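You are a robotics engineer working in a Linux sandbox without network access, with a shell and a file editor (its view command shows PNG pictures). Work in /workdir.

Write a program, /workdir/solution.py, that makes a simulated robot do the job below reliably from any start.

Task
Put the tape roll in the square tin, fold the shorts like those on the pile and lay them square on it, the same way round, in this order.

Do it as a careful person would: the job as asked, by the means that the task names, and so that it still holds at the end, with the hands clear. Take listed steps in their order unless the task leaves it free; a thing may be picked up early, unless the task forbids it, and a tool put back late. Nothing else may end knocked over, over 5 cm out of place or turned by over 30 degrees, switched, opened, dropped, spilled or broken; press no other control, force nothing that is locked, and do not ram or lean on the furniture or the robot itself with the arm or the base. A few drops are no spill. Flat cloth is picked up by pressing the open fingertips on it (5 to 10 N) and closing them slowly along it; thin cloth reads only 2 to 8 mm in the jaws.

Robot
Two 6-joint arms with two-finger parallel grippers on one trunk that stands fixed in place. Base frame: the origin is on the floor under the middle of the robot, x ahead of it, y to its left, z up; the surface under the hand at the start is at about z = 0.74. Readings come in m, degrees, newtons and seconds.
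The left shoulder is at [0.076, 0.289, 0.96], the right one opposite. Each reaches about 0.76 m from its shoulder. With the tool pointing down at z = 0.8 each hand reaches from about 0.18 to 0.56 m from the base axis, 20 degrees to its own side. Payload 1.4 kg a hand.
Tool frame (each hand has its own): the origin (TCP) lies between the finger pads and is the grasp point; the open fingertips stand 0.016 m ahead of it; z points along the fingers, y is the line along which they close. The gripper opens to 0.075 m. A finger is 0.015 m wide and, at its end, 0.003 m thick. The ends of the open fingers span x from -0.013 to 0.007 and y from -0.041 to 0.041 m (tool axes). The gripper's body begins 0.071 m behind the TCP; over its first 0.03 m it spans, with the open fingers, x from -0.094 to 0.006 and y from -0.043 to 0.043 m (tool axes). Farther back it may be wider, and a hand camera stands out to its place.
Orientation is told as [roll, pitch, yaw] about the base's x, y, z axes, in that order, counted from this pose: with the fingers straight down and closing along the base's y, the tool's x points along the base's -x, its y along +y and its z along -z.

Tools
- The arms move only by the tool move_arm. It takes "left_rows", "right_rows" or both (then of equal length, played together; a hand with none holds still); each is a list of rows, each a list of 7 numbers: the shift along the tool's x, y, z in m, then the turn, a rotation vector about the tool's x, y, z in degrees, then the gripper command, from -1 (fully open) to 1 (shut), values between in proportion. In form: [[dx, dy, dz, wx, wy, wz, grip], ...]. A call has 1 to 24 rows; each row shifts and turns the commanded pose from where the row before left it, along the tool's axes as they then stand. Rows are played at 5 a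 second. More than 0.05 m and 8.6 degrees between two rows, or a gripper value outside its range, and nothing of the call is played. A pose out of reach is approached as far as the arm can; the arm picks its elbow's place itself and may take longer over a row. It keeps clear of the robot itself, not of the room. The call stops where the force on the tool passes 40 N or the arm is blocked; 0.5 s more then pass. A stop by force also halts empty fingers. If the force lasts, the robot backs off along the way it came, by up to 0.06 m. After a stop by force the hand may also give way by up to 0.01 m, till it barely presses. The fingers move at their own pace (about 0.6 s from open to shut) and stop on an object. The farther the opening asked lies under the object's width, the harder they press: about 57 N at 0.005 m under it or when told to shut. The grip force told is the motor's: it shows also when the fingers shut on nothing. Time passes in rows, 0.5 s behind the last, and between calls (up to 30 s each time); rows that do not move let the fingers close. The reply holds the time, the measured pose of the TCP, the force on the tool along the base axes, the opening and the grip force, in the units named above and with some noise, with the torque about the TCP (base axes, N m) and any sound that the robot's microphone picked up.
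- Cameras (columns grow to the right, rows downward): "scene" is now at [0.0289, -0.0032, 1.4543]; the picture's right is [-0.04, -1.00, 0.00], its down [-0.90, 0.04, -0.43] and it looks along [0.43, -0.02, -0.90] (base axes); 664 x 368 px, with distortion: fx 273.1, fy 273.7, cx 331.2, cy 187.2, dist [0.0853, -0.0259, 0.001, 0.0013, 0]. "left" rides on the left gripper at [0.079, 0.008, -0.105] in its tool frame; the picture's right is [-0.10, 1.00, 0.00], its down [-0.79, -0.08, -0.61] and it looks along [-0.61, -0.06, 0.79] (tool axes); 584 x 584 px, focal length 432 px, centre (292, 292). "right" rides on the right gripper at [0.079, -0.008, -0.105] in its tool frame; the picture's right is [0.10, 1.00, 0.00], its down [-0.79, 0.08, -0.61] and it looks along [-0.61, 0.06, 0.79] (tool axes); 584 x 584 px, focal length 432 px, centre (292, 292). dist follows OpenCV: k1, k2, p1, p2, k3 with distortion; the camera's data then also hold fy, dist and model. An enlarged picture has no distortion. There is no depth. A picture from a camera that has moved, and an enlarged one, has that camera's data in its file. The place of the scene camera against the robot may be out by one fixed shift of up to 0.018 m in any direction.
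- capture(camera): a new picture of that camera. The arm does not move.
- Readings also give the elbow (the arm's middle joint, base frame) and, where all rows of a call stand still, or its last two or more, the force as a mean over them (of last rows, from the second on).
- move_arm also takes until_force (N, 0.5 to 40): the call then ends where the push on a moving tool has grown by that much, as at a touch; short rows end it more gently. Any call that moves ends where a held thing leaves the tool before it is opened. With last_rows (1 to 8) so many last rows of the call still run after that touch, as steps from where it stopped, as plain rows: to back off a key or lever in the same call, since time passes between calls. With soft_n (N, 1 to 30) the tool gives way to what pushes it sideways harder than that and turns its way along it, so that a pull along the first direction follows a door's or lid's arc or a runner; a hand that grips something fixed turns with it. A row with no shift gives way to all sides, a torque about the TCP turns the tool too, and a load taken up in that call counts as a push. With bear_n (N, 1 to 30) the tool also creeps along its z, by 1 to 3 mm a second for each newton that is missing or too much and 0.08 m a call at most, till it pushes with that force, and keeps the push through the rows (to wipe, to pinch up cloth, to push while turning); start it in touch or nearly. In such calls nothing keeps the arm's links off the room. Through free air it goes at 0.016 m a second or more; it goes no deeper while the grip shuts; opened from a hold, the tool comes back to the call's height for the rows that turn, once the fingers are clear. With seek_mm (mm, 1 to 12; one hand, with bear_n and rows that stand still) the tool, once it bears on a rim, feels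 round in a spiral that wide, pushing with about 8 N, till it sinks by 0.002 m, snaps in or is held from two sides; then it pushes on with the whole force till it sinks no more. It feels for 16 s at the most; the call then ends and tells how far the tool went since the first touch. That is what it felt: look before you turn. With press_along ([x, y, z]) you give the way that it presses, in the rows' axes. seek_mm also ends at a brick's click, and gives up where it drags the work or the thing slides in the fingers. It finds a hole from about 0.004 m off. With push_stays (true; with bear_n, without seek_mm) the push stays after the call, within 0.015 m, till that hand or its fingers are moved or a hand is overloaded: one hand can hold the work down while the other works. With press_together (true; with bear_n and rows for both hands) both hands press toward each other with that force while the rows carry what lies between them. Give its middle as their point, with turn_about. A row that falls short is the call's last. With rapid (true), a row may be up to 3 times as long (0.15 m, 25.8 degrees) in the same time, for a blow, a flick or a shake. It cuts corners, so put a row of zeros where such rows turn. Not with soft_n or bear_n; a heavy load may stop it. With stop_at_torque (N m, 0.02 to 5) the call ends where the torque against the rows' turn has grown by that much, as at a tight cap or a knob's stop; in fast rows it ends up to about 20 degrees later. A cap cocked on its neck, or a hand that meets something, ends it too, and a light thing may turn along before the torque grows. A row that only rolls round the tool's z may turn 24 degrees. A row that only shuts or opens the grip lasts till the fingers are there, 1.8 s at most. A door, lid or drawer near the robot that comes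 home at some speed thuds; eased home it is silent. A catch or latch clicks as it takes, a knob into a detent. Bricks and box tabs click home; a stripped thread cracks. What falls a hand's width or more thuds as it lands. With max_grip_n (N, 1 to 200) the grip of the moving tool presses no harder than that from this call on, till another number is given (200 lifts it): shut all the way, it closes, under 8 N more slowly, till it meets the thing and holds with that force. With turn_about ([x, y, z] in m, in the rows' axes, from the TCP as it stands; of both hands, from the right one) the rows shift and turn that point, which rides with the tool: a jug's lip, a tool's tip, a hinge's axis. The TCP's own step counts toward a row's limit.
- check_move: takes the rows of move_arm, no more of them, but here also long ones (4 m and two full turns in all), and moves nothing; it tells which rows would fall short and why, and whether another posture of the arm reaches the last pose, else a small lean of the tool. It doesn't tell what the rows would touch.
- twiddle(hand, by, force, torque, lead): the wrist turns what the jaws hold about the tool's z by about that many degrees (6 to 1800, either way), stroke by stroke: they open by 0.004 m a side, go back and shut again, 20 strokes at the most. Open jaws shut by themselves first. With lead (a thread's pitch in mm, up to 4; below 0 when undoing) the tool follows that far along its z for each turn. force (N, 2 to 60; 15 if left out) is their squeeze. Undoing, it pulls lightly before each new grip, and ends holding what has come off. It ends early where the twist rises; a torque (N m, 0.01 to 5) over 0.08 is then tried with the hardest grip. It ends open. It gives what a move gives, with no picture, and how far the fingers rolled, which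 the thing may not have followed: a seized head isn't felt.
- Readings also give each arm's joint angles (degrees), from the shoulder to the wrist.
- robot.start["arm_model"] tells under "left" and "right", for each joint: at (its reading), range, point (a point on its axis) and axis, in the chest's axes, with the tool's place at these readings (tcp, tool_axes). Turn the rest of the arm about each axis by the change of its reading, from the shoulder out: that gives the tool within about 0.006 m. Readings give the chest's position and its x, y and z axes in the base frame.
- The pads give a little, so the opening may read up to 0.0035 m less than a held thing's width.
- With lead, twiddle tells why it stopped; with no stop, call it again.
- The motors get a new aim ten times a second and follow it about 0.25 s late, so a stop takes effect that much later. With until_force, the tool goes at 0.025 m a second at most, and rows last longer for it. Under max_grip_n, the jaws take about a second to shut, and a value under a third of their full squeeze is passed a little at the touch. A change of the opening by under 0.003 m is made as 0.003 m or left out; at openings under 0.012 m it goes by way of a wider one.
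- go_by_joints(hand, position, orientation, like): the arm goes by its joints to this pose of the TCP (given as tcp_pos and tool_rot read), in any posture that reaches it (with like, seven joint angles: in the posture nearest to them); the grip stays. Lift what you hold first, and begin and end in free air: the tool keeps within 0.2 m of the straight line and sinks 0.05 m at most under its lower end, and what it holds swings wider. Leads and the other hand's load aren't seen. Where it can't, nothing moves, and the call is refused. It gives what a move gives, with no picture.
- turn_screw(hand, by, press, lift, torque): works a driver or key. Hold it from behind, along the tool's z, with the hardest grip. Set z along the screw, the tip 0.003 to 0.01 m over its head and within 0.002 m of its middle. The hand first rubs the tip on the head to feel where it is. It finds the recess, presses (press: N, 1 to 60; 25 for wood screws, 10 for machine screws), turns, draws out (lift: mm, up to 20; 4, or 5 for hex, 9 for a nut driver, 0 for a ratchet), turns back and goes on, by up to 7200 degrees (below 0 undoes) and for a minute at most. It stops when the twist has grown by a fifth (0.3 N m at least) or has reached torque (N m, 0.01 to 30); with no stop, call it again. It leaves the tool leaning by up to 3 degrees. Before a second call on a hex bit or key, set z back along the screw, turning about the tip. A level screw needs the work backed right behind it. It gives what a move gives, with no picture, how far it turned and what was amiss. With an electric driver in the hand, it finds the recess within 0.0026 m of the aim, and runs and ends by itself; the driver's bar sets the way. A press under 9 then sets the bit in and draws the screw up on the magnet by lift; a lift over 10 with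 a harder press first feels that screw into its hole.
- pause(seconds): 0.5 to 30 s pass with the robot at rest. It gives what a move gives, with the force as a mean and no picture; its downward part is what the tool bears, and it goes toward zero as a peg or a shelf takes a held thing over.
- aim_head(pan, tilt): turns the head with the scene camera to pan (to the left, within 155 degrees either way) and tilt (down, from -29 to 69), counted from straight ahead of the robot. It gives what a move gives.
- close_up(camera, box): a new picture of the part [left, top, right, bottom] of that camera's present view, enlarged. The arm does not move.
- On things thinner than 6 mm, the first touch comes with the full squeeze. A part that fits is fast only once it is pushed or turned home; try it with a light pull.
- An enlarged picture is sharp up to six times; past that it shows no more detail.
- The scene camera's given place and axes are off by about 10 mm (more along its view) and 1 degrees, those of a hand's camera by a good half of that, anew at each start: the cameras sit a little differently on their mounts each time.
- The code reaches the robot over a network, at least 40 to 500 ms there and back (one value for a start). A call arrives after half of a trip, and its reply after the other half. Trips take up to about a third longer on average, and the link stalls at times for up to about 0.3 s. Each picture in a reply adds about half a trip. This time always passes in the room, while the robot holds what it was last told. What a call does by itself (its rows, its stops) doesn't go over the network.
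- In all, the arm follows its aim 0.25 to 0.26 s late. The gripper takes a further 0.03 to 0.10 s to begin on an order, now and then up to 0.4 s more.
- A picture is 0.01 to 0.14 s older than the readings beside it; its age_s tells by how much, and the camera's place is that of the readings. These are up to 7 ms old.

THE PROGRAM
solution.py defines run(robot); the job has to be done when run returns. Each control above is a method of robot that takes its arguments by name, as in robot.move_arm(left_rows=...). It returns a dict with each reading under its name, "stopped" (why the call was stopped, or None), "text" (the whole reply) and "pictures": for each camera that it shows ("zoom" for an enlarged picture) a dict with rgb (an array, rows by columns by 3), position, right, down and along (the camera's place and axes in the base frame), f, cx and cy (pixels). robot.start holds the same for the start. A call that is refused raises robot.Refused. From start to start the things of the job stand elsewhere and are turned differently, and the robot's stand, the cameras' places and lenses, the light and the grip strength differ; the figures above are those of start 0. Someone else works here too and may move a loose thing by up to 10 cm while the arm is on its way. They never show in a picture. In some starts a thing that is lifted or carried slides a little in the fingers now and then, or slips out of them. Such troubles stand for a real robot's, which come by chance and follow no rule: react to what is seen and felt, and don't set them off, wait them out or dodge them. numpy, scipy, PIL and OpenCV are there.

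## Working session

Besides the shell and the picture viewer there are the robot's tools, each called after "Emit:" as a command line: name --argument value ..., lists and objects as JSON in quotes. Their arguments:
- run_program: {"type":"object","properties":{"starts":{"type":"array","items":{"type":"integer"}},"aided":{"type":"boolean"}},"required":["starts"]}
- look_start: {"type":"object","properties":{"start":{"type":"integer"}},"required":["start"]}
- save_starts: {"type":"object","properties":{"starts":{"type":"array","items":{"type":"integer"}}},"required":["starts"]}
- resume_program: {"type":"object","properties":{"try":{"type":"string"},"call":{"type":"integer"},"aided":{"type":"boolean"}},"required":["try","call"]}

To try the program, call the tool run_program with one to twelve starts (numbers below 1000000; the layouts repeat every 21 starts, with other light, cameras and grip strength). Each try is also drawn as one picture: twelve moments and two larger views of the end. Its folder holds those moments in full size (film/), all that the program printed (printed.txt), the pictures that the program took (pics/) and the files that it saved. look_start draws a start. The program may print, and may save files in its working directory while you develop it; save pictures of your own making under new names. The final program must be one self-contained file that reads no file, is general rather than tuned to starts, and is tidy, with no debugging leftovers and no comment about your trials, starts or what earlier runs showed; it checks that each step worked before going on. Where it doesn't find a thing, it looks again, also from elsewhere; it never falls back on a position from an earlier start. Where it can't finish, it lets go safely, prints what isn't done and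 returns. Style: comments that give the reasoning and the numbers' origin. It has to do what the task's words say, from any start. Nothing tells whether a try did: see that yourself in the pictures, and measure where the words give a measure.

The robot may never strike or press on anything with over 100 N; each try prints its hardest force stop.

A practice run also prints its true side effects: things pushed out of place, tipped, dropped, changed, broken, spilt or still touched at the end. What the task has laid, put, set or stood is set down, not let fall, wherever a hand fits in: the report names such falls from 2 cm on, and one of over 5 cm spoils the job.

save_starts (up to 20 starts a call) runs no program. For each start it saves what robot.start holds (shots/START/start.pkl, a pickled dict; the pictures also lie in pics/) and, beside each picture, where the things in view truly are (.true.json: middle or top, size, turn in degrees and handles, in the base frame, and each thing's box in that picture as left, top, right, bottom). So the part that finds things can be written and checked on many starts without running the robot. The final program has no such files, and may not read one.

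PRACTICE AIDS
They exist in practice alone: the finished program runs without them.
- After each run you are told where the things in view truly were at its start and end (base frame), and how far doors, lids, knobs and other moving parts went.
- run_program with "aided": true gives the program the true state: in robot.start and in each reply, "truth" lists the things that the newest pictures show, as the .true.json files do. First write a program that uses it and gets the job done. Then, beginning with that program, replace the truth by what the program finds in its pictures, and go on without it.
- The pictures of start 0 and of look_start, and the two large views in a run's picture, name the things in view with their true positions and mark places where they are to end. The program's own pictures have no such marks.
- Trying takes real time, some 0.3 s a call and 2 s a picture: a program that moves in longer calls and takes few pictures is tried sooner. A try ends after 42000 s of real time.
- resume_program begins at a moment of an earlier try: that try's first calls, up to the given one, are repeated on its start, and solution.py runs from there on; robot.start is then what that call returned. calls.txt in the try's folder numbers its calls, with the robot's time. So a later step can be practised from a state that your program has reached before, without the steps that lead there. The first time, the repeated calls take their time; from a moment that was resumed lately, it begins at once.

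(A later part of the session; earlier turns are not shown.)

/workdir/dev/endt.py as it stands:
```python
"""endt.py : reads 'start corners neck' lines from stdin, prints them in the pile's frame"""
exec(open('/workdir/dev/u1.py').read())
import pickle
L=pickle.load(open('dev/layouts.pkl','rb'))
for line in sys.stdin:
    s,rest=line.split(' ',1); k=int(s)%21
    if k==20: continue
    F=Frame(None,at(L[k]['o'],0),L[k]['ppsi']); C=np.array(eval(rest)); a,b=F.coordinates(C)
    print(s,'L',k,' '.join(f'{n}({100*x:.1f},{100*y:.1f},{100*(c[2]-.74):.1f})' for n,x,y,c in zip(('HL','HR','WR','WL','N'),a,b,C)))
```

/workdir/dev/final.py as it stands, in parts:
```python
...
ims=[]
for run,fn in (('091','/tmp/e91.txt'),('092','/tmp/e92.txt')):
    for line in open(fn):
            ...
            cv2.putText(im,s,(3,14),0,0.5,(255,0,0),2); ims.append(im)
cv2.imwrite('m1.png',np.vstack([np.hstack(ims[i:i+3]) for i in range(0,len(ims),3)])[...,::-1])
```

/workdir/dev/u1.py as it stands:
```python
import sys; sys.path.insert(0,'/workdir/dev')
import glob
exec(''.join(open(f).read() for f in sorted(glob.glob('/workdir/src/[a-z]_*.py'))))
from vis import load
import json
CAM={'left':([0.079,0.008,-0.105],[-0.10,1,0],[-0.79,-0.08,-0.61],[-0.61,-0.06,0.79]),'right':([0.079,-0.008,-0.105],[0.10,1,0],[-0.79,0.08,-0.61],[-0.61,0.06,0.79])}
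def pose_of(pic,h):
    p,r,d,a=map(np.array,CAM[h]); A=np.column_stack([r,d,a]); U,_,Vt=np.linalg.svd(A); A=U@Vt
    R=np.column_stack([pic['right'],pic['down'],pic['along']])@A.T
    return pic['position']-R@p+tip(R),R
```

Emit:
run_program --starts '[378,379,380,383,384,388,389,390,391,394,396,397]'

```text
start 378: the program ran to its end; ended at 174 s after 87 calls; force stops 0; side effects: none; picture: runs/093_start378/film.png
truly, at the start (base frame, m): tape roll middle [0.384, -0.188, 0.749], turned -75.0 degrees; tin top [0.383, -0.368, 0.744], turned -93.0 degrees; blue work shorts middle [0.534, 0.186, 0.743], its own corners (two of the hem, then the upper outer ends) [[0.312, 0.514, 0.747], [0.281, -0.119, 0.746], [0.765, -0.025, 0.747], [0.784, 0.368, 0.751]], the middle of its top edge [0.776, 0.174, 0.742], 100% lying open; square tin middle [0.383, -0.368, 0.755], turned -93.0 degrees
truly, at the end (base frame, m): tape roll middle [0.384, -0.369, 0.753], turned -146.0 degrees; tin top [0.383, -0.368, 0.744], turned -93.0 degrees; blue work shorts middle [0.659, -0.303, 0.781], its own corners (two of the hem, then the upper outer ends) [[0.714, -0.435, 0.773], [0.746, -0.467, 0.766], [0.82, -0.335, 0.775], [0.8, -0.347, 0.787]], the middle of its top edge [0.791, -0.157, 0.795], 32% lying open; square tin middle [0.383, -0.368, 0.755], turned -93.0 degrees

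start 379: the program ran to its end; ended at 126 s after 84 calls; force stops 0; side effects: none; picture: runs/093_start379/film.png
truly, at the start (base frame, m): tape roll middle [0.308, -0.116, 0.749], turned 5.0 degrees; tin top [0.36, -0.309, 0.744], turned -92.0 degrees; blue work shorts middle [0.507, 0.245, 0.743], its own corners (two of the hem, then the upper outer ends) [[0.283, 0.572, 0.747], [0.255, -0.061, 0.746], [0.74, 0.036, 0.747], [0.756, 0.429, 0.751]], the middle of its top edge [0.749, 0.234, 0.742], 100% lying open; square tin middle [0.36, -0.309, 0.755], turned -92.0 degrees; folded work shorts middle [0.621, -0.23, 0.764], turned -90.0 degrees; folded work shorts middle [0.614, -0.242, 0.748], turned -93.0 degrees
truly, at the end (base frame, m): tape roll middle [0.362, -0.311, 0.753], turned -4.0 degrees; tin top [0.36, -0.309, 0.744], turned -92.0 degrees; blue work shorts middle [0.606, -0.209, 0.781], its own corners (two of the hem, then the upper outer ends) [[0.683, -0.366, 0.773], [0.702, -0.368, 0.789], [0.755, -0.277, 0.775], [0.724, -0.29, 0.787]], the middle of its top edge [0.752, -0.106, 0.8], 31% lying open; square tin middle [0.36, -0.309, 0.755], turned -92.0 degrees

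start 380: the program ran to its end; ended at 160 s after 88 calls; force stops 0; side effects: none; picture: runs/093_start380/film.png
truly, at the start (base frame, m): tape roll middle [0.365, -0.108, 0.749], turned -81.0 degrees; tin top [0.263, -0.305, 0.744], turned -103.0 degrees; blue work shorts middle [0.507, 0.214, 0.743], its own corners (two of the hem, then the upper outer ends) [[0.345, 0.576, 0.747], [0.205, -0.043, 0.746], [0.699, -0.033, 0.747], [0.785, 0.351, 0.751]], the middle of its top edge [0.743, 0.161, 0.742], 100% lying open; square tin middle [0.263, -0.305, 0.755], turned -103.0 degrees; folded work shorts middle [0.55, -0.284, 0.764], turned -90.0 degrees; folded work shorts middle [0.546, -0.289, 0.748], turned -93.0 degrees
truly, at the end (base frame, m): tape roll middle [0.26, -0.304, 0.753], turned -109.0 degrees; tin top [0.263, -0.305, 0.744], turned -103.0 degrees; blue work shorts middle [0.533, -0.267, 0.781], its own corners (two of the hem, then the upper outer ends) [[0.588, -0.437, 0.773], [0.605, -0.435, 0.787], [0.694, -0.333, 0.777], [0.666, -0.336, 0.79]], the middle of its top edge [0.691, -0.15, 0.794], 31% lying open; front end shield middle [0.24, -0.864, 0.754], turned -103.0 degrees; square tin middle [0.263, -0.305, 0.755], turned -103.0 degrees; blue fan middle [0.375, -0.856, 0.748], turned -103.0 degrees

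start 383: the program ran to its end; ended at 125 s after 77 calls; force stops 0; side effects: none; picture: runs/093_start383/film.png
truly, at the start (base frame, m): tape roll middle [0.34, -0.171, 0.749], turned -3.0 degrees; tin top [0.303, -0.283, 0.744], turned -93.0 degrees; blue work shorts middle [0.451, 0.271, 0.743], its own corners (two of the hem, then the upper outer ends) [[0.228, 0.599, 0.747], [0.199, -0.035, 0.746], [0.683, 0.062, 0.747], [0.701, 0.455, 0.751]], the middle of its top edge [0.693, 0.26, 0.742], 100% lying open; square tin middle [0.303, -0.283, 0.755], turned -93.0 degrees; front end shield middle [0.378, -0.837, 0.754], turned -93.0 degrees; blue fan middle [0.51, -0.805, 0.748], turned -93.0 degrees; folded work shorts middle [0.58, -0.226, 0.764], turned -104.0 degrees; folded work shorts middle [0.576, -0.228, 0.748], turned -107.0 degrees
truly, at the end (base frame, m): tape roll middle [0.304, -0.28, 0.753], turned -33.0 degrees; tin top [0.303, -0.283, 0.744], turned -93.0 degrees; blue work shorts middle [0.567, -0.204, 0.782], its own corners (two of the hem, then the upper outer ends) [[0.587, -0.387, 0.773], [0.594, -0.392, 0.788], [0.722, -0.286, 0.774], [0.684, -0.283, 0.793]], the middle of its top edge [0.73, -0.104, 0.796], 31% lying open; front end shield middle [0.378, -0.837, 0.754], turned -93.0 degrees; square tin middle [0.303, -0.283, 0.755], turned -93.0 degrees

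start 384: the program ran to its end; ended at 158 s after 91 calls; force stops 0; side effects: none; picture: runs/093_start384/film.png
truly, at the start (base frame, m): tape roll middle [0.341, -0.273, 0.749], turned 86.0 degrees; tin top [0.435, -0.395, 0.744], turned -88.0 degrees; blue work shorts middle [0.534, 0.17, 0.743], its own corners (two of the hem, then the upper outer ends) [[0.283, 0.477, 0.747], [0.31, -0.157, 0.746], [0.784, -0.018, 0.747], [0.767, 0.375, 0.751]], the middle of its top edge [0.776, 0.18, 0.742], 100% lying open; square tin middle [0.435, -0.395, 0.755], turned -88.0 degrees; folded work shorts middle [0.683, -0.323, 0.764], turned -74.0 degrees; folded work shorts middle [0.68, -0.328, 0.748], turned -77.0 degrees
truly, at the end (base frame, m): tape roll middle [0.436, -0.392, 0.753], turned 83.0 degrees; tin top [0.435, -0.395, 0.744], turned -88.0 degrees; blue work shorts middle [0.66, -0.305, 0.781], its own corners (two of the hem, then the upper outer ends) [[0.761, -0.456, 0.773], [0.791, -0.452, 0.757], [0.826, -0.299, 0.774], [0.803, -0.305, 0.79]], the middle of its top edge [0.747, -0.129, 0.792], 32% lying open; square tin middle [0.435, -0.395, 0.755], turned -88.0 degrees

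start 388: the program ran to its end; ended at 172 s after 96 calls; force stops 0; side effects: none; picture: runs/093_start388/film.png
truly, at the start (base frame, m): tape roll middle [0.368, -0.15, 0.749], turned -148.0 degrees; tin top [0.363, -0.29, 0.744], turned -92.0 degrees; blue work shorts middle [0.509, 0.264, 0.743], its own corners (two of the hem, then the upper outer ends) [[0.284, 0.591, 0.747], [0.258, -0.043, 0.746], [0.742, 0.056, 0.747], [0.757, 0.449, 0.751]], the middle of its top edge [0.75, 0.254, 0.742], 100% lying open; square tin middle [0.363, -0.29, 0.755], turned -92.0 degrees; folded work shorts middle [0.617, -0.246, 0.764], turned -84.0 degrees; folded work shorts middle [0.612, -0.254, 0.748], turned -86.0 degrees
truly, at the end (base frame, m): tape roll middle [0.361, -0.292, 0.753], turned -129.0 degrees; tin top [0.363, -0.29, 0.744], turned -92.0 degrees; blue work shorts middle [0.596, -0.231, 0.78], its own corners (two of the hem, then the upper outer ends) [[0.677, -0.402, 0.774], [0.698, -0.389, 0.781], [0.762, -0.262, 0.775], [0.74, -0.274, 0.788]], the middle of its top edge [0.726, -0.088, 0.797], 32% lying open; square tin middle [0.363, -0.29, 0.755], turned -92.0 degrees

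start 389: the program ran to its end; ended at 171 s after 91 calls; force stops 0; side effects: none; picture: runs/093_start389/film.png
truly, at the start (base frame, m): tape roll middle [0.395, -0.055, 0.749], turned 36.0 degrees; tin top [0.382, -0.251, 0.744], turned -89.0 degrees; blue work shorts middle [0.493, 0.312, 0.743], its own corners (two of the hem, then the upper outer ends) [[0.248, 0.623, 0.747], [0.262, -0.011, 0.746], [0.739, 0.119, 0.747], [0.73, 0.511, 0.751]], the middle of its top edge [0.735, 0.317, 0.742], 100% lying open; square tin middle [0.382, -0.251, 0.755], turned -89.0 degrees; folded work shorts middle [0.623, -0.182, 0.764], turned -78.0 degrees; folded work shorts middle [0.62, -0.189, 0.748], turned -81.0 degrees
truly, at the end (base frame, m): tape roll middle [0.387, -0.259, 0.753], turned 34.0 degrees; tin top [0.382, -0.251, 0.744], turned -89.0 degrees; blue work shorts middle [0.596, -0.161, 0.781], its own corners (two of the hem, then the upper outer ends) [[0.708, -0.296, 0.774], [0.722, -0.293, 0.789], [0.762, -0.193, 0.777], [0.737, -0.201, 0.795]], the middle of its top edge [0.716, -0.017, 0.796], 30% lying open

start 390: the program ran to its end; ended at 178 s after 92 calls; force stops 0; side effects: none; picture: runs/093_start390/film.png
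truly, at the start (base frame, m): tape roll middle [0.346, -0.155, 0.749], turned 104.0 degrees; tin top [0.469, -0.322, 0.744], turned -85.0 degrees; blue work shorts middle [0.543, 0.247, 0.743], its own corners (two of the hem, then the upper outer ends) [[0.278, 0.542, 0.747], [0.334, -0.09, 0.746], [0.801, 0.07, 0.747], [0.766, 0.462, 0.751]], the middle of its top edge [0.784, 0.268, 0.742], 100% lying open; square tin middle [0.469, -0.322, 0.755], turned -85.0 degrees
truly, at the end (base frame, m): tape roll middle [0.476, -0.319, 0.753], turned 37.0 degrees; tin top [0.469, -0.322, 0.744], turned -85.0 degrees; blue work shorts middle [0.724, -0.205, 0.782], its own corners (two of the hem, then the upper outer ends) [[0.749, -0.365, 0.773], [0.773, -0.391, 0.763], [0.853, -0.301, 0.775], [0.838, -0.296, 0.791]], the middle of its top edge [0.898, -0.116, 0.791], 31% lying open

start 391: the program ran to its end; ended at 162 s after 102 calls; force stops 0; side effects: none; picture: runs/093_start391/film.png
truly, at the start (base frame, m): tape roll middle [0.353, -0.149, 0.749], turned -175.0 degrees; tin top [0.352, -0.365, 0.744], turned -85.0 degrees; blue work shorts middle [0.431, 0.203, 0.743], its own corners (two of the hem, then the upper outer ends) [[0.169, 0.501, 0.747], [0.219, -0.132, 0.746], [0.688, 0.024, 0.747], [0.656, 0.416, 0.751]], the middle of its top edge [0.672, 0.222, 0.742], 100% lying open; square tin middle [0.352, -0.365, 0.755], turned -85.0 degrees; folded work shorts middle [0.61, -0.281, 0.764], turned -69.0 degrees; folded work shorts middle [0.605, -0.285, 0.748], turned -72.0 degrees
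truly, at the end (base frame, m): tape roll middle [0.355, -0.376, 0.753], turned 156.0 degrees; tin top [0.355, -0.367, 0.744], turned -86.0 degrees; blue work shorts middle [0.583, -0.27, 0.781], its own corners (two of the hem, then the upper outer ends) [[0.688, -0.428, 0.776], [0.714, -0.399, 0.781], [0.742, -0.281, 0.775], [0.722, -0.295, 0.787]], the middle of its top edge [0.681, -0.113, 0.797], 31% lying open; square tin middle [0.355, -0.367, 0.755], turned -86.0 degrees

start 394: the program ran to its end; ended at 151 s after 86 calls; force stops 0; side effects: none; picture: runs/093_start394/film.png
truly, at the start (base frame, m): tape roll middle [0.304, -0.264, 0.749], turned 5.0 degrees; tin top [0.284, -0.401, 0.744], turned -94.0 degrees; blue work shorts middle [0.449, 0.148, 0.743], its own corners (two of the hem, then the upper outer ends) [[0.236, 0.483, 0.747], [0.188, -0.15, 0.746], [0.675, -0.068, 0.747], [0.704, 0.324, 0.751]], the middle of its top edge [0.69, 0.13, 0.742], 100% lying open; square tin middle [0.284, -0.401, 0.755], turned -94.0 degrees; folded work shorts middle [0.541, -0.319, 0.764], turned -93.0 degrees; folded work shorts middle [0.532, -0.333, 0.748], turned -96.0 degrees
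truly, at the end (base frame, m): tape roll middle [0.282, -0.404, 0.753], turned 7.0 degrees; tin top [0.284, -0.401, 0.744], turned -94.0 degrees; blue work shorts middle [0.522, -0.308, 0.782], its own corners (two of the hem, then the upper outer ends) [[0.581, -0.457, 0.773], [0.597, -0.493, 0.771], [0.681, -0.363, 0.775], [0.658, -0.361, 0.791]], the middle of its top edge [0.665, -0.174, 0.791], 32% lying open; square tin middle [0.284, -0.401, 0.755], turned -94.0 degrees

start 396: the program ran to its end; ended at 143 s after 95 calls; force stops 0; side effects: none; picture: runs/093_start396/film.png
truly, at the start (base frame, m): tape roll middle [0.376, -0.219, 0.749], turned -78.0 degrees; tin top [0.332, -0.359, 0.744], turned -91.0 degrees; blue work shorts middle [0.466, 0.198, 0.743], its own corners (two of the hem, then the upper outer ends) [[0.235, 0.52, 0.747], [0.222, -0.114, 0.746], [0.704, -0.005, 0.747], [0.711, 0.388, 0.751]], the middle of its top edge [0.708, 0.193, 0.742], 100% lying open; square tin middle [0.332, -0.359, 0.755], turned -91.0 degrees; folded work shorts middle [0.629, -0.282, 0.764], turned -83.0 degrees; folded work shorts middle [0.625, -0.29, 0.748], turned -85.0 degrees
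truly, at the end (base frame, m): tape roll middle [0.333, -0.359, 0.753], turned -149.0 degrees; tin top [0.332, -0.359, 0.744], turned -91.0 degrees; blue work shorts middle [0.614, -0.269, 0.781], its own corners (two of the hem, then the upper outer ends) [[0.693, -0.433, 0.773], [0.711, -0.444, 0.783], [0.776, -0.294, 0.774], [0.753, -0.289, 0.789]], the middle of its top edge [0.727, -0.105, 0.788], 32% lying open; square tin middle [0.332, -0.359, 0.755], turned -91.0 degrees

start 397: the program ran to its end; ended at 131 s after 91 calls; force stops 0; side effects: none; picture: runs/093_start397/film.png
truly, at the start (base frame, m): tape roll middle [0.459, -0.12, 0.749], turned 123.0 degrees; tin top [0.455, -0.255, 0.744], turned -85.0 degrees; blue work shorts middle [0.532, 0.313, 0.743], its own corners (two of the hem, then the upper outer ends) [[0.268, 0.609, 0.747], [0.321, -0.023, 0.746], [0.789, 0.135, 0.747], [0.756, 0.527, 0.751]], the middle of its top edge [0.773, 0.333, 0.742], 100% lying open; square tin middle [0.455, -0.255, 0.755], turned -85.0 degrees
truly, at the end (base frame, m): tape roll middle [0.459, -0.265, 0.753], turned 118.0 degrees; tin top [0.455, -0.255, 0.744], turned -85.0 degrees; blue work shorts middle [0.757, -0.084, 0.781], its own corners (two of the hem, then the upper outer ends) [[0.83, -0.246, 0.773], [0.846, -0.243, 0.777], [0.916, -0.139, 0.777], [0.898, -0.134, 0.791]], the middle of its top edge [0.902, 0.055, 0.789], 32% lying open
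```

```bash
cd /workdir && cp solution.py old/solution_093.py && cp -r src old/src_093; cat runs/093_start*/printed.txt; cp /tmp/e91.txt dev/end_091.txt; cp /tmp/e92.txt dev/end_092.txt; cat > dev/end_093.txt <<'E'
378 [[0.714, -0.435, 0.773], [0.746, -0.467, 0.766], [0.82, -0.335, 0.775], [0.8, -0.347, 0.787],[0.791, -0.157, 0.795]]
379 [[0.683, -0.366, 0.773], [0.702, -0.368, 0.789], [0.755, -0.277, 0.775], [0.724, -0.29, 0.787],[0.752, -0.106, 0.8]]
380 [[0.588, -0.437, 0.773], [0.605, -0.435, 0.787], [0.694, -0.333, 0.777], [0.666, -0.336, 0.79],[0.691, -0.15, 0.794]]
383 [[0.587, -0.387, 0.773], [0.594, -0.392, 0.788], [0.722, -0.286, 0.774], [0.684, -0.283, 0.793],[0.73, -0.104, 0.796]]
384 [[0.761, -0.456, 0.773], [0.791, -0.452, 0.757], [0.826, -0.299, 0.774], [0.803, -0.305, 0.79],[0.747, -0.129, 0.792]]
388 [[0.677, -0.402, 0.774], [0.698, -0.389, 0.781], [0.762, -0.262, 0.775], [0.74, -0.274, 0.788],[0.726, -0.088, 0.797]]
389 [[0.708, -0.296, 0.774], [0.722, -0.293, 0.789], [0.762, -0.193, 0.777], [0.737, -0.201, 0.795],[0.716, -0.017, 0.796]]
390 [[0.749, -0.365, 0.773], [0.773, -0.391, 0.763], [0.853, -0.301, 0.775], [0.838, -0.296, 0.791],[0.898, -0.116, 0.791]]
391 [[0.688, -0.428, 0.776], [0.714, -0.399, 0.781], [0.742, -0.281, 0.775], [0.722, -0.295, 0.787],[0.681, -0.113, 0.797]]
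394 [[0.581, -0.457, 0.773], [0.597, -0.493, 0.771], [0.681, -0.363, 0.775], [0.658, -0.361, 0.791],[0.665, -0.174, 0.791]]
396 [[0.693, -0.433, 0.773], [0.711, -0.444, 0.783], [0.776, -0.294, 0.774], [0.753, -0.289, 0.789],[0.727, -0.105, 0.788]]
397 [[0.83, -0.246, 0.773], [0.846, -0.243, 0.777], [0.916, -0.139, 0.777], [0.898, -0.134, 0.791],[0.902, 0.055, 0.789]]
E
sed -i "s#for run,fn in (('091','/tmp/e91.txt'),('092','/tmp/e92.txt')):#for run,fn in [(r,f'dev/end_{r}.txt') for r in sys.argv[1].split(',')]:#; s#^cv2.imwrite#if ims: cv2.imwrite#" dev/final.py; python dev/final.py 093 | grep -v layout; python dev/endt.py < dev/end_093.txt; python dev/piles.py 093 -1 4 0.001
```

```text
378 out past the pile (cm): right -1.1  far 0.5  waist left 0.2
379 out past the pile (cm): right -2.0  far -0.5  waist left -3.5
380 out past the pile (cm): right -0.5  far 0.5  waist left -2.5
383 out past the pile (cm): right -0.1  far 1.3  waist left -0.4
384 out past the pile (cm): right -0.5  far 0.5  waist left 1.0
388 out past the pile (cm): right 0.3  far 0.4  waist left -1.3
389 out past the pile (cm): right -3.0  far -0.4  waist left -1.6
390 out past the pile (cm): right -1.1  far -0.8  waist left -0.8
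391 out past the pile (cm): right 0.7  far -1.3  waist left -2.7
394 out past the pile (cm): right 1.2  far 0.3  waist left -0.7
396 out past the pile (cm): right 1.2  far 0.5  waist left 0.5
397 out past the pile (cm): right -2.1  far -0.6  waist left 0.1
378 L 0 HL(16.3,-26.3,3.3) HR(19.4,-29.6,2.6) WR(27.4,-16.8,3.5) WL(25.3,-17.9,4.7) N(25.3,1.1,5.5)
379 L 1 HL(19.1,-28.8,3.3) HR(21.0,-29.0,4.9) WR(26.4,-19.9,3.5) WL(23.3,-21.2,4.7) N(26.2,-2.8,6.0)
380 L 2 HL(16.8,-30.4,3.3) HR(18.5,-30.3,4.7) WR(27.5,-20.1,3.7) WL(24.7,-20.4,5.0) N(27.3,-1.8,5.4)
383 L 5 HL(17.6,-30.8,3.3) HR(18.4,-31.1,4.8) WR(28.2,-17.6,3.4) WL(24.4,-18.3,5.3) N(24.5,0.2,5.6)
384 L 6 HL(17.1,-29.8,3.3) HR(20.1,-30.2,1.7) WR(27.5,-16.4,3.4) WL(25.2,-16.3,5.0) N(24.5,2.1,5.2)
388 L 10 HL(17.3,-31.4,3.4) HR(19.5,-30.4,4.1) WR(27.4,-18.5,3.5) WL(25.1,-19.5,4.8) N(25.8,-0.8,5.7)
389 L 11 HL(19.2,-27.9,3.4) HR(20.6,-27.9,4.9) WR(26.6,-18.9,3.7) WL(24.0,-19.2,5.5) N(25.8,-0.8,5.6)
390 L 12 HL(17.8,-27.9,3.3) HR(20.8,-29.8,2.3) WR(26.2,-19.1,3.5) WL(24.6,-19.0,5.1) N(25.7,-0.0,5.1)
391 L 13 HL(15.5,-31.4,3.6) HR(18.9,-29.6,4.1) WR(25.7,-19.5,3.5) WL(23.3,-20.1,4.7) N(25.9,-1.6,5.7)
394 L 16 HL(18.0,-28.8,3.3) HR(19.8,-32.3,3.1) WR(27.5,-18.8,3.5) WL(25.2,-18.8,5.1) N(24.8,-0.1,5.1)
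396 L 18 HL(17.2,-30.8,3.3) HR(18.9,-32.1,4.3) WR(27.3,-18.1,3.4) WL(25.1,-17.3,4.9) N(25.0,1.3,4.8)
397 L 19 HL(17.2,-28.8,3.3) HR(18.8,-28.6,3.7) WR(26.4,-18.6,3.7) WL(24.6,-18.0,5.1) N(26.1,0.9,4.9)
```

View /workdir/m0.png

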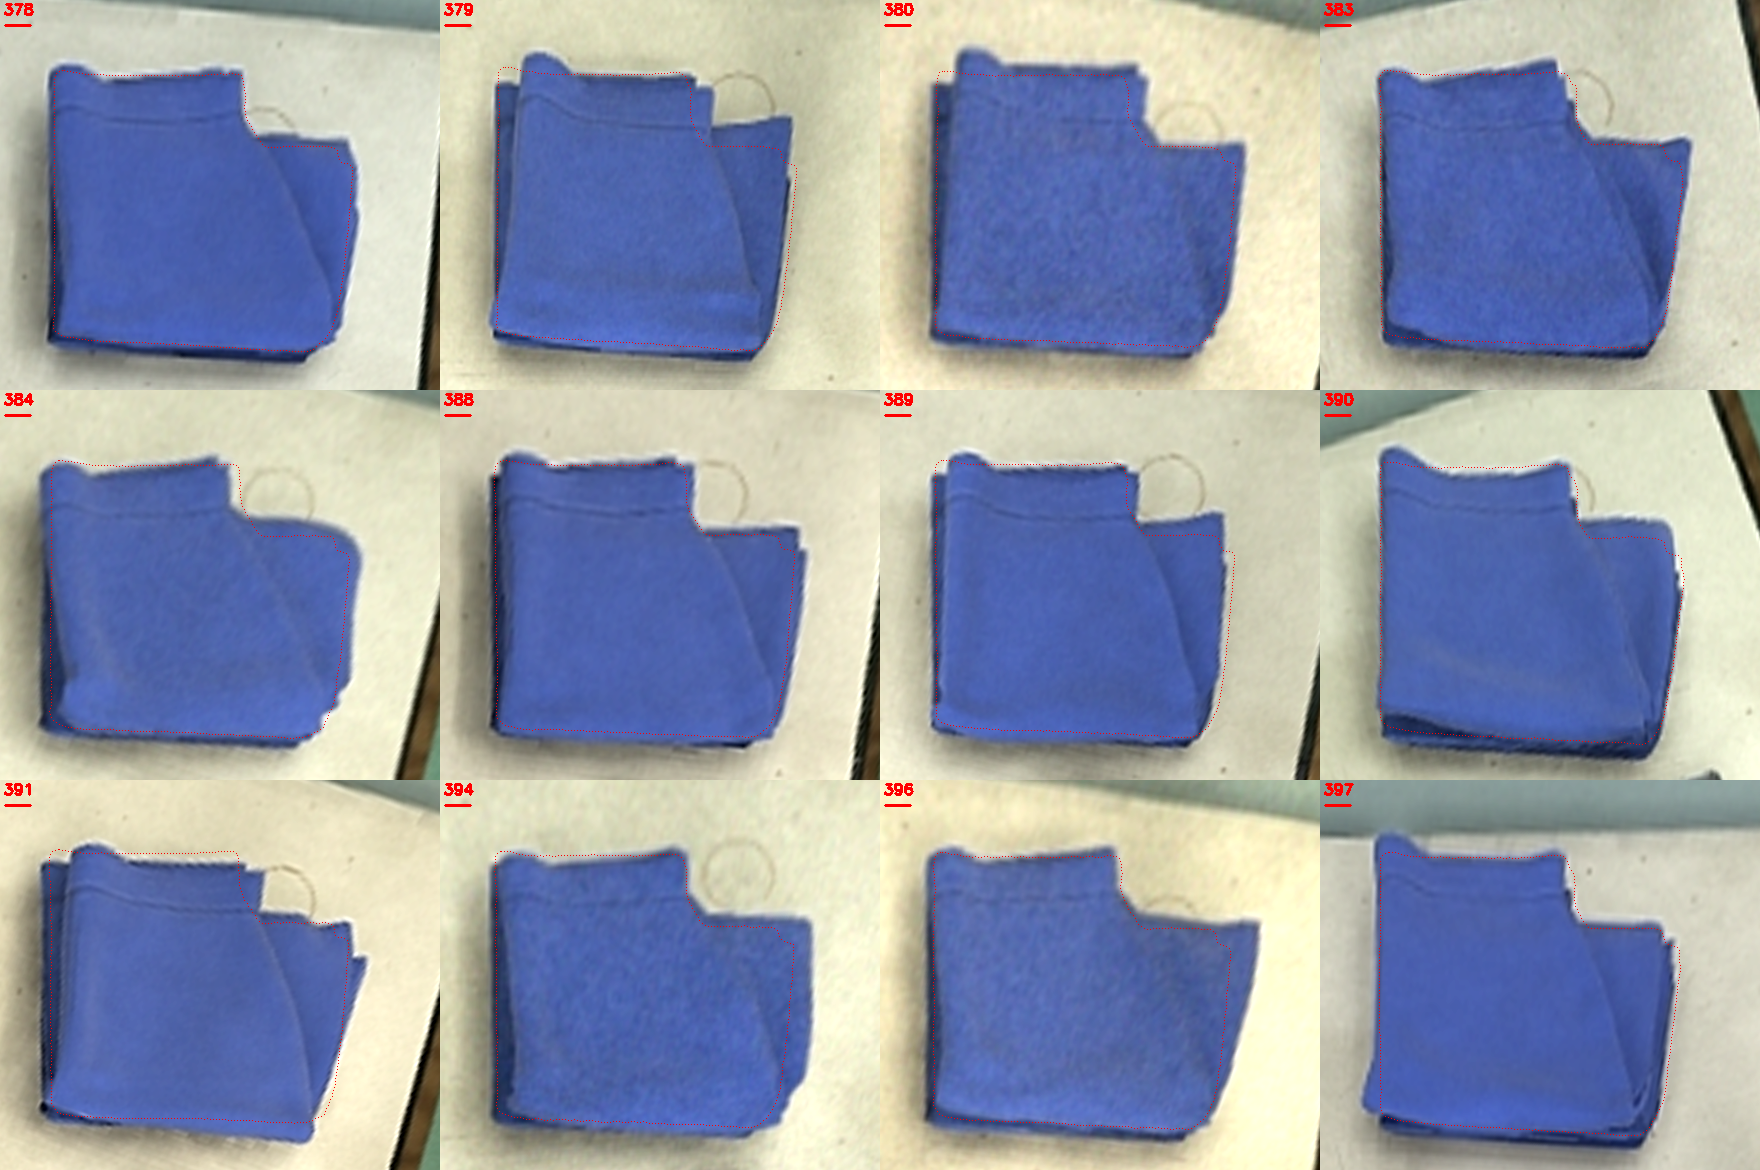

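Emit:
run_program --starts '[400,410,381,382,385,386,387,392,393,395,398,412]'

```text
start 400: the program ran to its end; ended at 147 s after 86 calls; force stops 0; side effects: none; picture: runs/094_start400/film.png
truly, at the start (base frame, m): tape roll middle [0.308, -0.116, 0.749], turned 5.0 degrees; tin top [0.36, -0.309, 0.744], turned -92.0 degrees; blue work shorts middle [0.507, 0.245, 0.743], its own corners (two of the hem, then the upper outer ends) [[0.283, 0.572, 0.747], [0.255, -0.061, 0.746], [0.74, 0.036, 0.747], [0.756, 0.429, 0.751]], the middle of its top edge [0.749, 0.234, 0.742], 100% lying open; square tin middle [0.36, -0.309, 0.755], turned -92.0 degrees; folded work shorts middle [0.621, -0.23, 0.764], turned -90.0 degrees; folded work shorts middle [0.614, -0.242, 0.748], turned -93.0 degrees
truly, at the end (base frame, m): tape roll middle [0.358, -0.314, 0.753], turned -6.0 degrees; tin top [0.36, -0.309, 0.744], turned -92.0 degrees; blue work shorts middle [0.603, -0.207, 0.781], its own corners (two of the hem, then the upper outer ends) [[0.671, -0.369, 0.773], [0.702, -0.371, 0.778], [0.753, -0.278, 0.776], [0.729, -0.266, 0.793]], the middle of its top edge [0.748, -0.088, 0.791], 31% lying open; square tin middle [0.36, -0.309, 0.755], turned -92.0 degrees

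start 410: the program ran to its end; ended at 173 s after 89 calls; force stops 0; side effects: none; picture: runs/094_start410/film.png
truly, at the start (base frame, m): tape roll middle [0.395, -0.055, 0.749], turned 36.0 degrees; tin top [0.382, -0.251, 0.744], turned -89.0 degrees; blue work shorts middle [0.493, 0.312, 0.743], its own corners (two of the hem, then the upper outer ends) [[0.248, 0.623, 0.747], [0.262, -0.011, 0.746], [0.739, 0.119, 0.747], [0.73, 0.511, 0.751]], the middle of its top edge [0.735, 0.317, 0.742], 100% lying open; square tin middle [0.382, -0.251, 0.755], turned -89.0 degrees; folded work shorts middle [0.623, -0.182, 0.764], turned -78.0 degrees; blue fan middle [0.624, -0.759, 0.748], turned -89.0 degrees; folded work shorts middle [0.62, -0.189, 0.748], turned -81.0 degrees
truly, at the end (base frame, m): tape roll middle [0.387, -0.261, 0.753], turned 9.0 degrees; tin top [0.382, -0.251, 0.744], turned -89.0 degrees; blue work shorts middle [0.6, -0.164, 0.781], its own corners (two of the hem, then the upper outer ends) [[0.701, -0.32, 0.774], [0.72, -0.32, 0.786], [0.76, -0.197, 0.777], [0.74, -0.191, 0.792]], the middle of its top edge [0.716, -0.01, 0.789], 31% lying open

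start 381: the program ran to its end; ended at 132 s after 87 calls; force stops 0; side effects: none; picture: runs/094_start381/film.png
truly, at the start (base frame, m): tape roll middle [0.3, -0.24, 0.749], turned 80.0 degrees; tin top [0.298, -0.38, 0.744], turned -93.0 degrees; blue work shorts middle [0.451, 0.173, 0.743], its own corners (two of the hem, then the upper outer ends) [[0.231, 0.503, 0.747], [0.197, -0.131, 0.746], [0.682, -0.038, 0.747], [0.703, 0.354, 0.751]], the middle of its top edge [0.693, 0.16, 0.742], 100% lying open; square tin middle [0.298, -0.38, 0.755], turned -93.0 degrees; folded work shorts middle [0.597, -0.317, 0.764], turned -87.0 degrees; folded work shorts middle [0.592, -0.326, 0.748], turned -89.0 degrees
truly, at the end (base frame, m): tape roll middle [0.302, -0.381, 0.753], turned 2.0 degrees; tin top [0.298, -0.38, 0.744], turned -93.0 degrees; blue work shorts middle [0.578, -0.302, 0.782], its own corners (two of the hem, then the upper outer ends) [[0.66, -0.451, 0.773], [0.689, -0.456, 0.783], [0.735, -0.356, 0.775], [0.718, -0.354, 0.791]], the middle of its top edge [0.715, -0.168, 0.793], 31% lying open; square tin middle [0.298, -0.38, 0.755], turned -93.0 degrees

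start 382: the program ran to its end; ended at 153 s after 100 calls; force stops 0; side effects: none; picture: runs/094_start382/film.png
truly, at the start (base frame, m): tape roll middle [0.391, -0.119, 0.749], turned 75.0 degrees; tin top [0.367, -0.285, 0.744], turned -93.0 degrees; blue work shorts middle [0.524, 0.266, 0.743], its own corners (two of the hem, then the upper outer ends) [[0.306, 0.597, 0.747], [0.267, -0.036, 0.746], [0.753, 0.053, 0.747], [0.777, 0.446, 0.751]], the middle of its top edge [0.766, 0.251, 0.742], 100% lying open; square tin middle [0.367, -0.285, 0.755], turned -93.0 degrees; folded work shorts middle [0.665, -0.221, 0.764], turned -102.0 degrees; folded work shorts middle [0.658, -0.224, 0.748], turned -104.0 degrees
truly, at the end (base frame, m): tape roll middle [0.367, -0.286, 0.753], turned 85.0 degrees; tin top [0.367, -0.285, 0.744], turned -93.0 degrees; blue work shorts middle [0.657, -0.2, 0.782], its own corners (two of the hem, then the upper outer ends) [[0.675, -0.321, 0.773], [0.692, -0.373, 0.773], [0.815, -0.273, 0.773], [0.788, -0.284, 0.784]], the middle of its top edge [0.828, -0.1, 0.799], 32% lying open

start 385: the program ran to its end; ended at 152 s after 93 calls; force stops 0; side effects: none; picture: runs/094_start385/film.png
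truly, at the start (base frame, m): tape roll middle [0.437, -0.116, 0.749], turned -74.0 degrees; tin top [0.491, -0.24, 0.744], turned -80.0 degrees; blue work shorts middle [0.512, 0.333, 0.743], its own corners (two of the hem, then the upper outer ends) [[0.22, 0.602, 0.747], [0.334, -0.022, 0.746], [0.785, 0.181, 0.747], [0.713, 0.568, 0.751]], the middle of its top edge [0.749, 0.376, 0.742], 100% lying open; square tin middle [0.491, -0.24, 0.755], turned -80.0 degrees; folded work shorts middle [0.726, -0.134, 0.764], turned -79.0 degrees
truly, at the end (base frame, m): tape roll middle [0.492, -0.242, 0.753], turned -60.0 degrees; tin top [0.491, -0.24, 0.744], turned -80.0 degrees; blue work shorts middle [0.709, -0.112, 0.782], its own corners (two of the hem, then the upper outer ends) [[0.796, -0.276, 0.775], [0.831, -0.253, 0.777], [0.873, -0.143, 0.775], [0.852, -0.148, 0.792]], the middle of its top edge [0.83, 0.042, 0.792], 32% lying open

start 386: the program ran to its end; ended at 154 s after 87 calls; force stops 0; side effects: none; picture: runs/094_start386/film.png
truly, at the start (base frame, m): tape roll middle [0.397, -0.055, 0.749], turned 12.0 degrees; tin top [0.491, -0.241, 0.744], turned -76.0 degrees; blue work shorts middle [0.477, 0.333, 0.743], its own corners (two of the hem, then the upper outer ends) [[0.17, 0.584, 0.747], [0.322, -0.032, 0.746], [0.759, 0.198, 0.747], [0.665, 0.579, 0.751]], the middle of its top edge [0.712, 0.39, 0.742], 100% lying open; square tin middle [0.491, -0.241, 0.755], turned -76.0 degrees
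truly, at the end (base frame, m): tape roll middle [0.493, -0.235, 0.753], turned -25.0 degrees; tin top [0.491, -0.241, 0.744], turned -76.0 degrees; blue work shorts middle [0.732, -0.066, 0.781], its own corners (two of the hem, then the upper outer ends) [[0.827, -0.23, 0.774], [0.854, -0.213, 0.778], [0.892, -0.103, 0.774], [0.871, -0.092, 0.794]], the middle of its top edge [0.845, 0.088, 0.786], 31% lying open

start 387: the program ran to its end; ended at 163 s after 98 calls; force stops 0; side effects: none; picture: runs/094_start387/film.png
truly, at the start (base frame, m): tape roll middle [0.24, -0.218, 0.749], turned -35.0 degrees; tin top [0.25, -0.324, 0.744], turned -4.0 degrees; blue work shorts middle [0.425, 0.165, 0.743], its own corners (two of the hem, then the upper outer ends) [[0.2, 0.491, 0.747], [0.174, -0.143, 0.746], [0.658, -0.043, 0.747], [0.673, 0.349, 0.751]], the middle of its top edge [0.666, 0.155, 0.742], 100% lying open; square tin middle [0.25, -0.324, 0.755], turned -4.0 degrees; folded work shorts middle [0.508, -0.341, 0.764], turned -79.0 degrees; folded work shorts middle [0.504, -0.346, 0.748], turned -81.0 degrees
truly, at the end (base frame, m): tape roll middle [0.258, -0.326, 0.753], turned -73.0 degrees; tin top [0.251, -0.325, 0.744], turned -4.0 degrees; blue work shorts middle [0.485, -0.334, 0.781], its own corners (two of the hem, then the upper outer ends) [[0.557, -0.496, 0.763], [0.604, -0.494, 0.775], [0.641, -0.383, 0.775], [0.631, -0.344, 0.79]], the middle of its top edge [0.607, -0.187, 0.775], 32% lying open; square tin middle [0.251, -0.325, 0.755], turned -4.0 degrees

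start 392: the program ran to its end; ended at 138 s after 90 calls; force stops 0; side effects: none; picture: runs/094_start392/film.png
truly, at the start (base frame, m): tape roll middle [0.359, -0.195, 0.749], turned -102.0 degrees; tin top [0.397, -0.326, 0.744], turned -90.0 degrees; blue work shorts middle [0.52, 0.234, 0.743], its own corners (two of the hem, then the upper outer ends) [[0.282, 0.551, 0.747], [0.282, -0.083, 0.746], [0.762, 0.035, 0.747], [0.761, 0.428, 0.751]], the middle of its top edge [0.762, 0.234, 0.742], 100% lying open; square tin middle [0.397, -0.326, 0.755], turned -90.0 degrees; folded work shorts middle [0.636, -0.265, 0.764], turned -80.0 degrees; folded work shorts middle [0.633, -0.272, 0.748], turned -82.0 degrees
truly, at the end (base frame, m): tape roll middle [0.398, -0.335, 0.753], turned -104.0 degrees; tin top [0.397, -0.326, 0.744], turned -90.0 degrees; blue work shorts middle [0.613, -0.253, 0.781], its own corners (two of the hem, then the upper outer ends) [[0.714, -0.405, 0.774], [0.726, -0.42, 0.788], [0.771, -0.274, 0.775], [0.751, -0.279, 0.79]], the middle of its top edge [0.719, -0.094, 0.793], 31% lying open; square tin middle [0.397, -0.326, 0.755], turned -90.0 degrees

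start 393: the program ran to its end; ended at 130 s after 90 calls; force stops 0; side effects: none; picture: runs/094_start393/film.png
truly, at the start (base frame, m): tape roll middle [0.337, -0.26, 0.749], turned 36.0 degrees; tin top [0.278, -0.398, 0.744], turned -103.0 degrees; blue work shorts middle [0.525, 0.119, 0.743], its own corners (two of the hem, then the upper outer ends) [[0.366, 0.482, 0.747], [0.221, -0.136, 0.746], [0.715, -0.129, 0.747], [0.804, 0.253, 0.751]], the middle of its top edge [0.761, 0.064, 0.742], 100% lying open; square tin middle [0.278, -0.398, 0.755], turned -103.0 degrees; folded work shorts middle [0.564, -0.389, 0.764], turned -85.0 degrees; folded work shorts middle [0.557, -0.39, 0.748], turned -88.0 degrees
truly, at the end (base frame, m): tape roll middle [0.282, -0.397, 0.753], turned -31.0 degrees; tin top [0.278, -0.398, 0.744], turned -103.0 degrees; blue work shorts middle [0.54, -0.374, 0.781], its own corners (two of the hem, then the upper outer ends) [[0.627, -0.522, 0.773], [0.642, -0.545, 0.777], [0.69, -0.416, 0.778], [0.673, -0.406, 0.791]], the middle of its top edge [0.659, -0.224, 0.785], 31% lying open; square tin middle [0.278, -0.398, 0.755], turned -103.0 degrees

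start 395: the program ran to its end; ended at 139 s after 83 calls; force stops 0; side effects: none; picture: runs/094_start395/film.png
truly, at the start (base frame, m): tape roll middle [0.328, -0.203, 0.749], turned -157.0 degrees; tin top [0.268, -0.323, 0.744], turned -99.0 degrees; blue work shorts middle [0.478, 0.21, 0.743], its own corners (two of the hem, then the upper outer ends) [[0.293, 0.561, 0.747], [0.193, -0.065, 0.746], [0.685, -0.024, 0.747], [0.747, 0.365, 0.751]], the middle of its top edge [0.717, 0.172, 0.742], 100% lying open; square tin middle [0.268, -0.323, 0.755], turned -99.0 degrees; folded work shorts middle [0.573, -0.285, 0.764], turned -89.0 degrees; folded work shorts middle [0.569, -0.292, 0.748], turned -92.0 degrees
truly, at the end (base frame, m): tape roll middle [0.272, -0.323, 0.753], turned -157.0 degrees; tin top [0.268, -0.323, 0.744], turned -99.0 degrees; blue work shorts middle [0.555, -0.27, 0.781], its own corners (two of the hem, then the upper outer ends) [[0.623, -0.444, 0.774], [0.632, -0.45, 0.783], [0.709, -0.329, 0.776], [0.69, -0.325, 0.791]], the middle of its top edge [0.699, -0.138, 0.79], 32% lying open; square tin middle [0.268, -0.323, 0.755], turned -99.0 degrees; front end shield middle [0.28, -0.882, 0.754], turned -99.0 degrees

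start 398: the program ran to its end; ended at 158 s after 91 calls; force stops 0; side effects: none; picture: runs/094_start398/film.png
truly, at the start (base frame, m): tape roll middle [0.303, -0.216, 0.749], turned -4.0 degrees; tin top [0.279, -0.384, 0.744], turned -95.0 degrees; blue work shorts middle [0.449, 0.164, 0.743], its own corners (two of the hem, then the upper outer ends) [[0.238, 0.5, 0.747], [0.185, -0.132, 0.746], [0.673, -0.054, 0.747], [0.705, 0.338, 0.751]], the middle of its top edge [0.69, 0.144, 0.742], 100% lying open; square tin middle [0.279, -0.384, 0.755], turned -95.0 degrees; folded work shorts middle [0.55, -0.309, 0.764], turned -92.0 degrees; folded work shorts middle [0.542, -0.321, 0.748], turned -94.0 degrees
truly, at the end (base frame, m): tape roll middle [0.28, -0.388, 0.753], turned -70.0 degrees; tin top [0.279, -0.384, 0.744], turned -95.0 degrees; blue work shorts middle [0.529, -0.298, 0.78], its own corners (two of the hem, then the upper outer ends) [[0.576, -0.476, 0.765], [0.612, -0.473, 0.774], [0.691, -0.352, 0.776], [0.673, -0.344, 0.791]], the middle of its top edge [0.675, -0.162, 0.79], 33% lying open; square tin middle [0.279, -0.384, 0.755], turned -95.0 degrees

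start 412: the program ran to its end; ended at 170 s after 104 calls; force stops 0; side effects: none; picture: runs/094_start412/film.png
truly, at the start (base frame, m): tape roll middle [0.353, -0.149, 0.749], turned -175.0 degrees; tin top [0.353, -0.365, 0.744], turned -85.0 degrees; blue work shorts middle [0.431, 0.203, 0.743], its own corners (two of the hem, then the upper outer ends) [[0.169, 0.501, 0.747], [0.219, -0.132, 0.746], [0.688, 0.025, 0.747], [0.656, 0.416, 0.751]], the middle of its top edge [0.672, 0.222, 0.742], 100% lying open; square tin middle [0.353, -0.365, 0.755], turned -85.0 degrees; folded work shorts middle [0.61, -0.281, 0.764], turned -69.0 degrees; folded work shorts middle [0.605, -0.285, 0.748], turned -72.0 degrees
truly, at the end (base frame, m): tape roll middle [0.356, -0.367, 0.753], turned 144.0 degrees; tin top [0.355, -0.367, 0.744], turned -86.0 degrees; blue work shorts middle [0.578, -0.267, 0.782], its own corners (two of the hem, then the upper outer ends) [[0.692, -0.382, 0.773], [0.725, -0.397, 0.777], [0.74, -0.284, 0.776], [0.722, -0.289, 0.794]], the middle of its top edge [0.679, -0.11, 0.794], 30% lying open; square tin middle [0.355, -0.367, 0.755], turned -86.0 degrees
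```

```bash
cd /workdir && cat runs/094_start*/printed.txt; cat > dev/end_094.txt <<'E'
400 [[0.671, -0.369, 0.773], [0.702, -0.371, 0.778], [0.753, -0.278, 0.776], [0.729, -0.266, 0.793],[0.748, -0.088, 0.791]]
410 [[0.701, -0.32, 0.774], [0.72, -0.32, 0.786], [0.76, -0.197, 0.777], [0.74, -0.191, 0.792],[0.716, -0.01, 0.789]]
381 [[0.66, -0.451, 0.773], [0.689, -0.456, 0.783], [0.735, -0.356, 0.775], [0.718, -0.354, 0.791],[0.715, -0.168, 0.793]]
382 [[0.675, -0.321, 0.773], [0.692, -0.373, 0.773], [0.815, -0.273, 0.773], [0.788, -0.284, 0.784],[0.828, -0.1, 0.799]]
385 [[0.796, -0.276, 0.775], [0.831, -0.253, 0.777], [0.873, -0.143, 0.775], [0.852, -0.148, 0.792],[0.83, 0.042, 0.792]]
386 [[0.827, -0.23, 0.774], [0.854, -0.213, 0.778], [0.892, -0.103, 0.774], [0.871, -0.092, 0.794],[0.845, 0.088, 0.786]]
387 [[0.557, -0.496, 0.763], [0.604, -0.494, 0.775], [0.641, -0.383, 0.775], [0.631, -0.344, 0.79],[0.607, -0.187, 0.775]]
392 [[0.714, -0.405, 0.774], [0.726, -0.42, 0.788], [0.771, -0.274, 0.775], [0.751, -0.279, 0.79],[0.719, -0.094, 0.793]]
393 [[0.627, -0.522, 0.773], [0.642, -0.545, 0.777], [0.69, -0.416, 0.778], [0.673, -0.406, 0.791],[0.659, -0.224, 0.785]]
395 [[0.623, -0.444, 0.774], [0.632, -0.45, 0.783], [0.709, -0.329, 0.776], [0.69, -0.325, 0.791],[0.699, -0.138, 0.79]]
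398 [[0.576, -0.476, 0.765], [0.612, -0.473, 0.774], [0.691, -0.352, 0.776], [0.673, -0.344, 0.791],[0.675, -0.162, 0.79]]
412 [[0.692, -0.382, 0.773], [0.725, -0.397, 0.777], [0.74, -0.284, 0.776], [0.722, -0.289, 0.794],[0.679, -0.11, 0.794]]
E
python dev/final.py 094 | grep -v layout; python dev/endt.py < dev/end_094.txt; python dev/piles.py 094 -1 4 0.001
```

```text
400 out past the pile (cm): right -1.7  far -0.7  waist left -1.7
410 out past the pile (cm): right -0.4  far -0.7  waist left -0.9
381 out past the pile (cm): right -1.5  far -0.3  waist left -1.6
382 out past the pile (cm): right -1.5  far 1.9  waist left -0.6
385 out past the pile (cm): right -1.0  far 0.1  waist left -0.1
386 out past the pile (cm): right -0.0  far -0.2  waist left -1.0
387 out past the pile (cm): right 1.0  far -1.2  waist left -2.6
392 out past the pile (cm): right 1.3  far -0.7  waist left -0.8
393 out past the pile (cm): right 0.4  far -1.6  waist left -0.2
395 out past the pile (cm): right 0.8  far -0.4  waist left -1.4
398 out past the pile (cm): right 0.7  far 0.3  waist left -0.7
412 out past the pile (cm): right -0.9  far -1.3  waist left -2.4
400 L 1 HL(17.9,-29.1,3.3) HR(21.0,-29.3,3.8) WR(26.2,-20.0,3.6) WL(23.8,-18.8,5.3) N(25.8,-1.0,5.1)
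410 L 11 HL(18.0,-30.1,3.4) HR(19.8,-30.5,4.6) WR(26.3,-19.3,3.7) WL(24.5,-18.3,5.2) N(26.0,-0.1,4.9)
381 L 3 HL(18.7,-28.7,3.3) HR(21.6,-29.4,4.3) WR(26.7,-19.6,3.5) WL(25.0,-19.3,5.1) N(25.7,-0.7,5.3)
382 L 4 HL(16.2,-25.1,3.3) HR(18.9,-29.8,3.3) WR(29.0,-17.6,3.3) WL(26.6,-19.2,4.4) N(26.9,-0.4,5.9)
385 L 7 HL(17.0,-29.9,3.5) HR(20.9,-28.3,3.7) WR(27.1,-18.3,3.5) WL(24.9,-18.4,5.2) N(26.4,0.7,5.2)
386 L 8 HL(17.7,-30.9,3.4) HR(20.7,-29.8,3.8) WR(26.8,-19.9,3.4) WL(25.0,-18.4,5.4) N(26.5,-0.2,4.6)
387 L 9 HL(15.2,-31.3,2.3) HR(19.9,-32.0,3.5) WR(25.6,-21.8,3.5) WL(25.4,-17.8,5.0) N(26.1,-1.9,3.5)
392 L 14 HL(18.3,-30.5,3.4) HR(19.3,-32.2,4.8) WR(26.3,-18.7,3.5) WL(24.3,-18.8,5.0) N(24.5,-0.0,5.3)
393 L 15 HL(18.3,-28.4,3.3) HR(19.6,-30.8,3.7) WR(25.4,-18.3,3.8) WL(23.8,-17.2,5.1) N(23.8,1.1,4.5)
395 L 17 HL(17.8,-31.0,3.4) HR(18.7,-31.6,4.3) WR(26.6,-19.7,3.6) WL(24.7,-19.2,5.1) N(26.0,-0.6,5.0)
412 L 13 HL(17.4,-27.2,3.3) HR(20.0,-29.8,3.7) WR(25.4,-19.7,3.6) WL(23.5,-19.6,5.4) N(25.8,-1.3,5.4)
```

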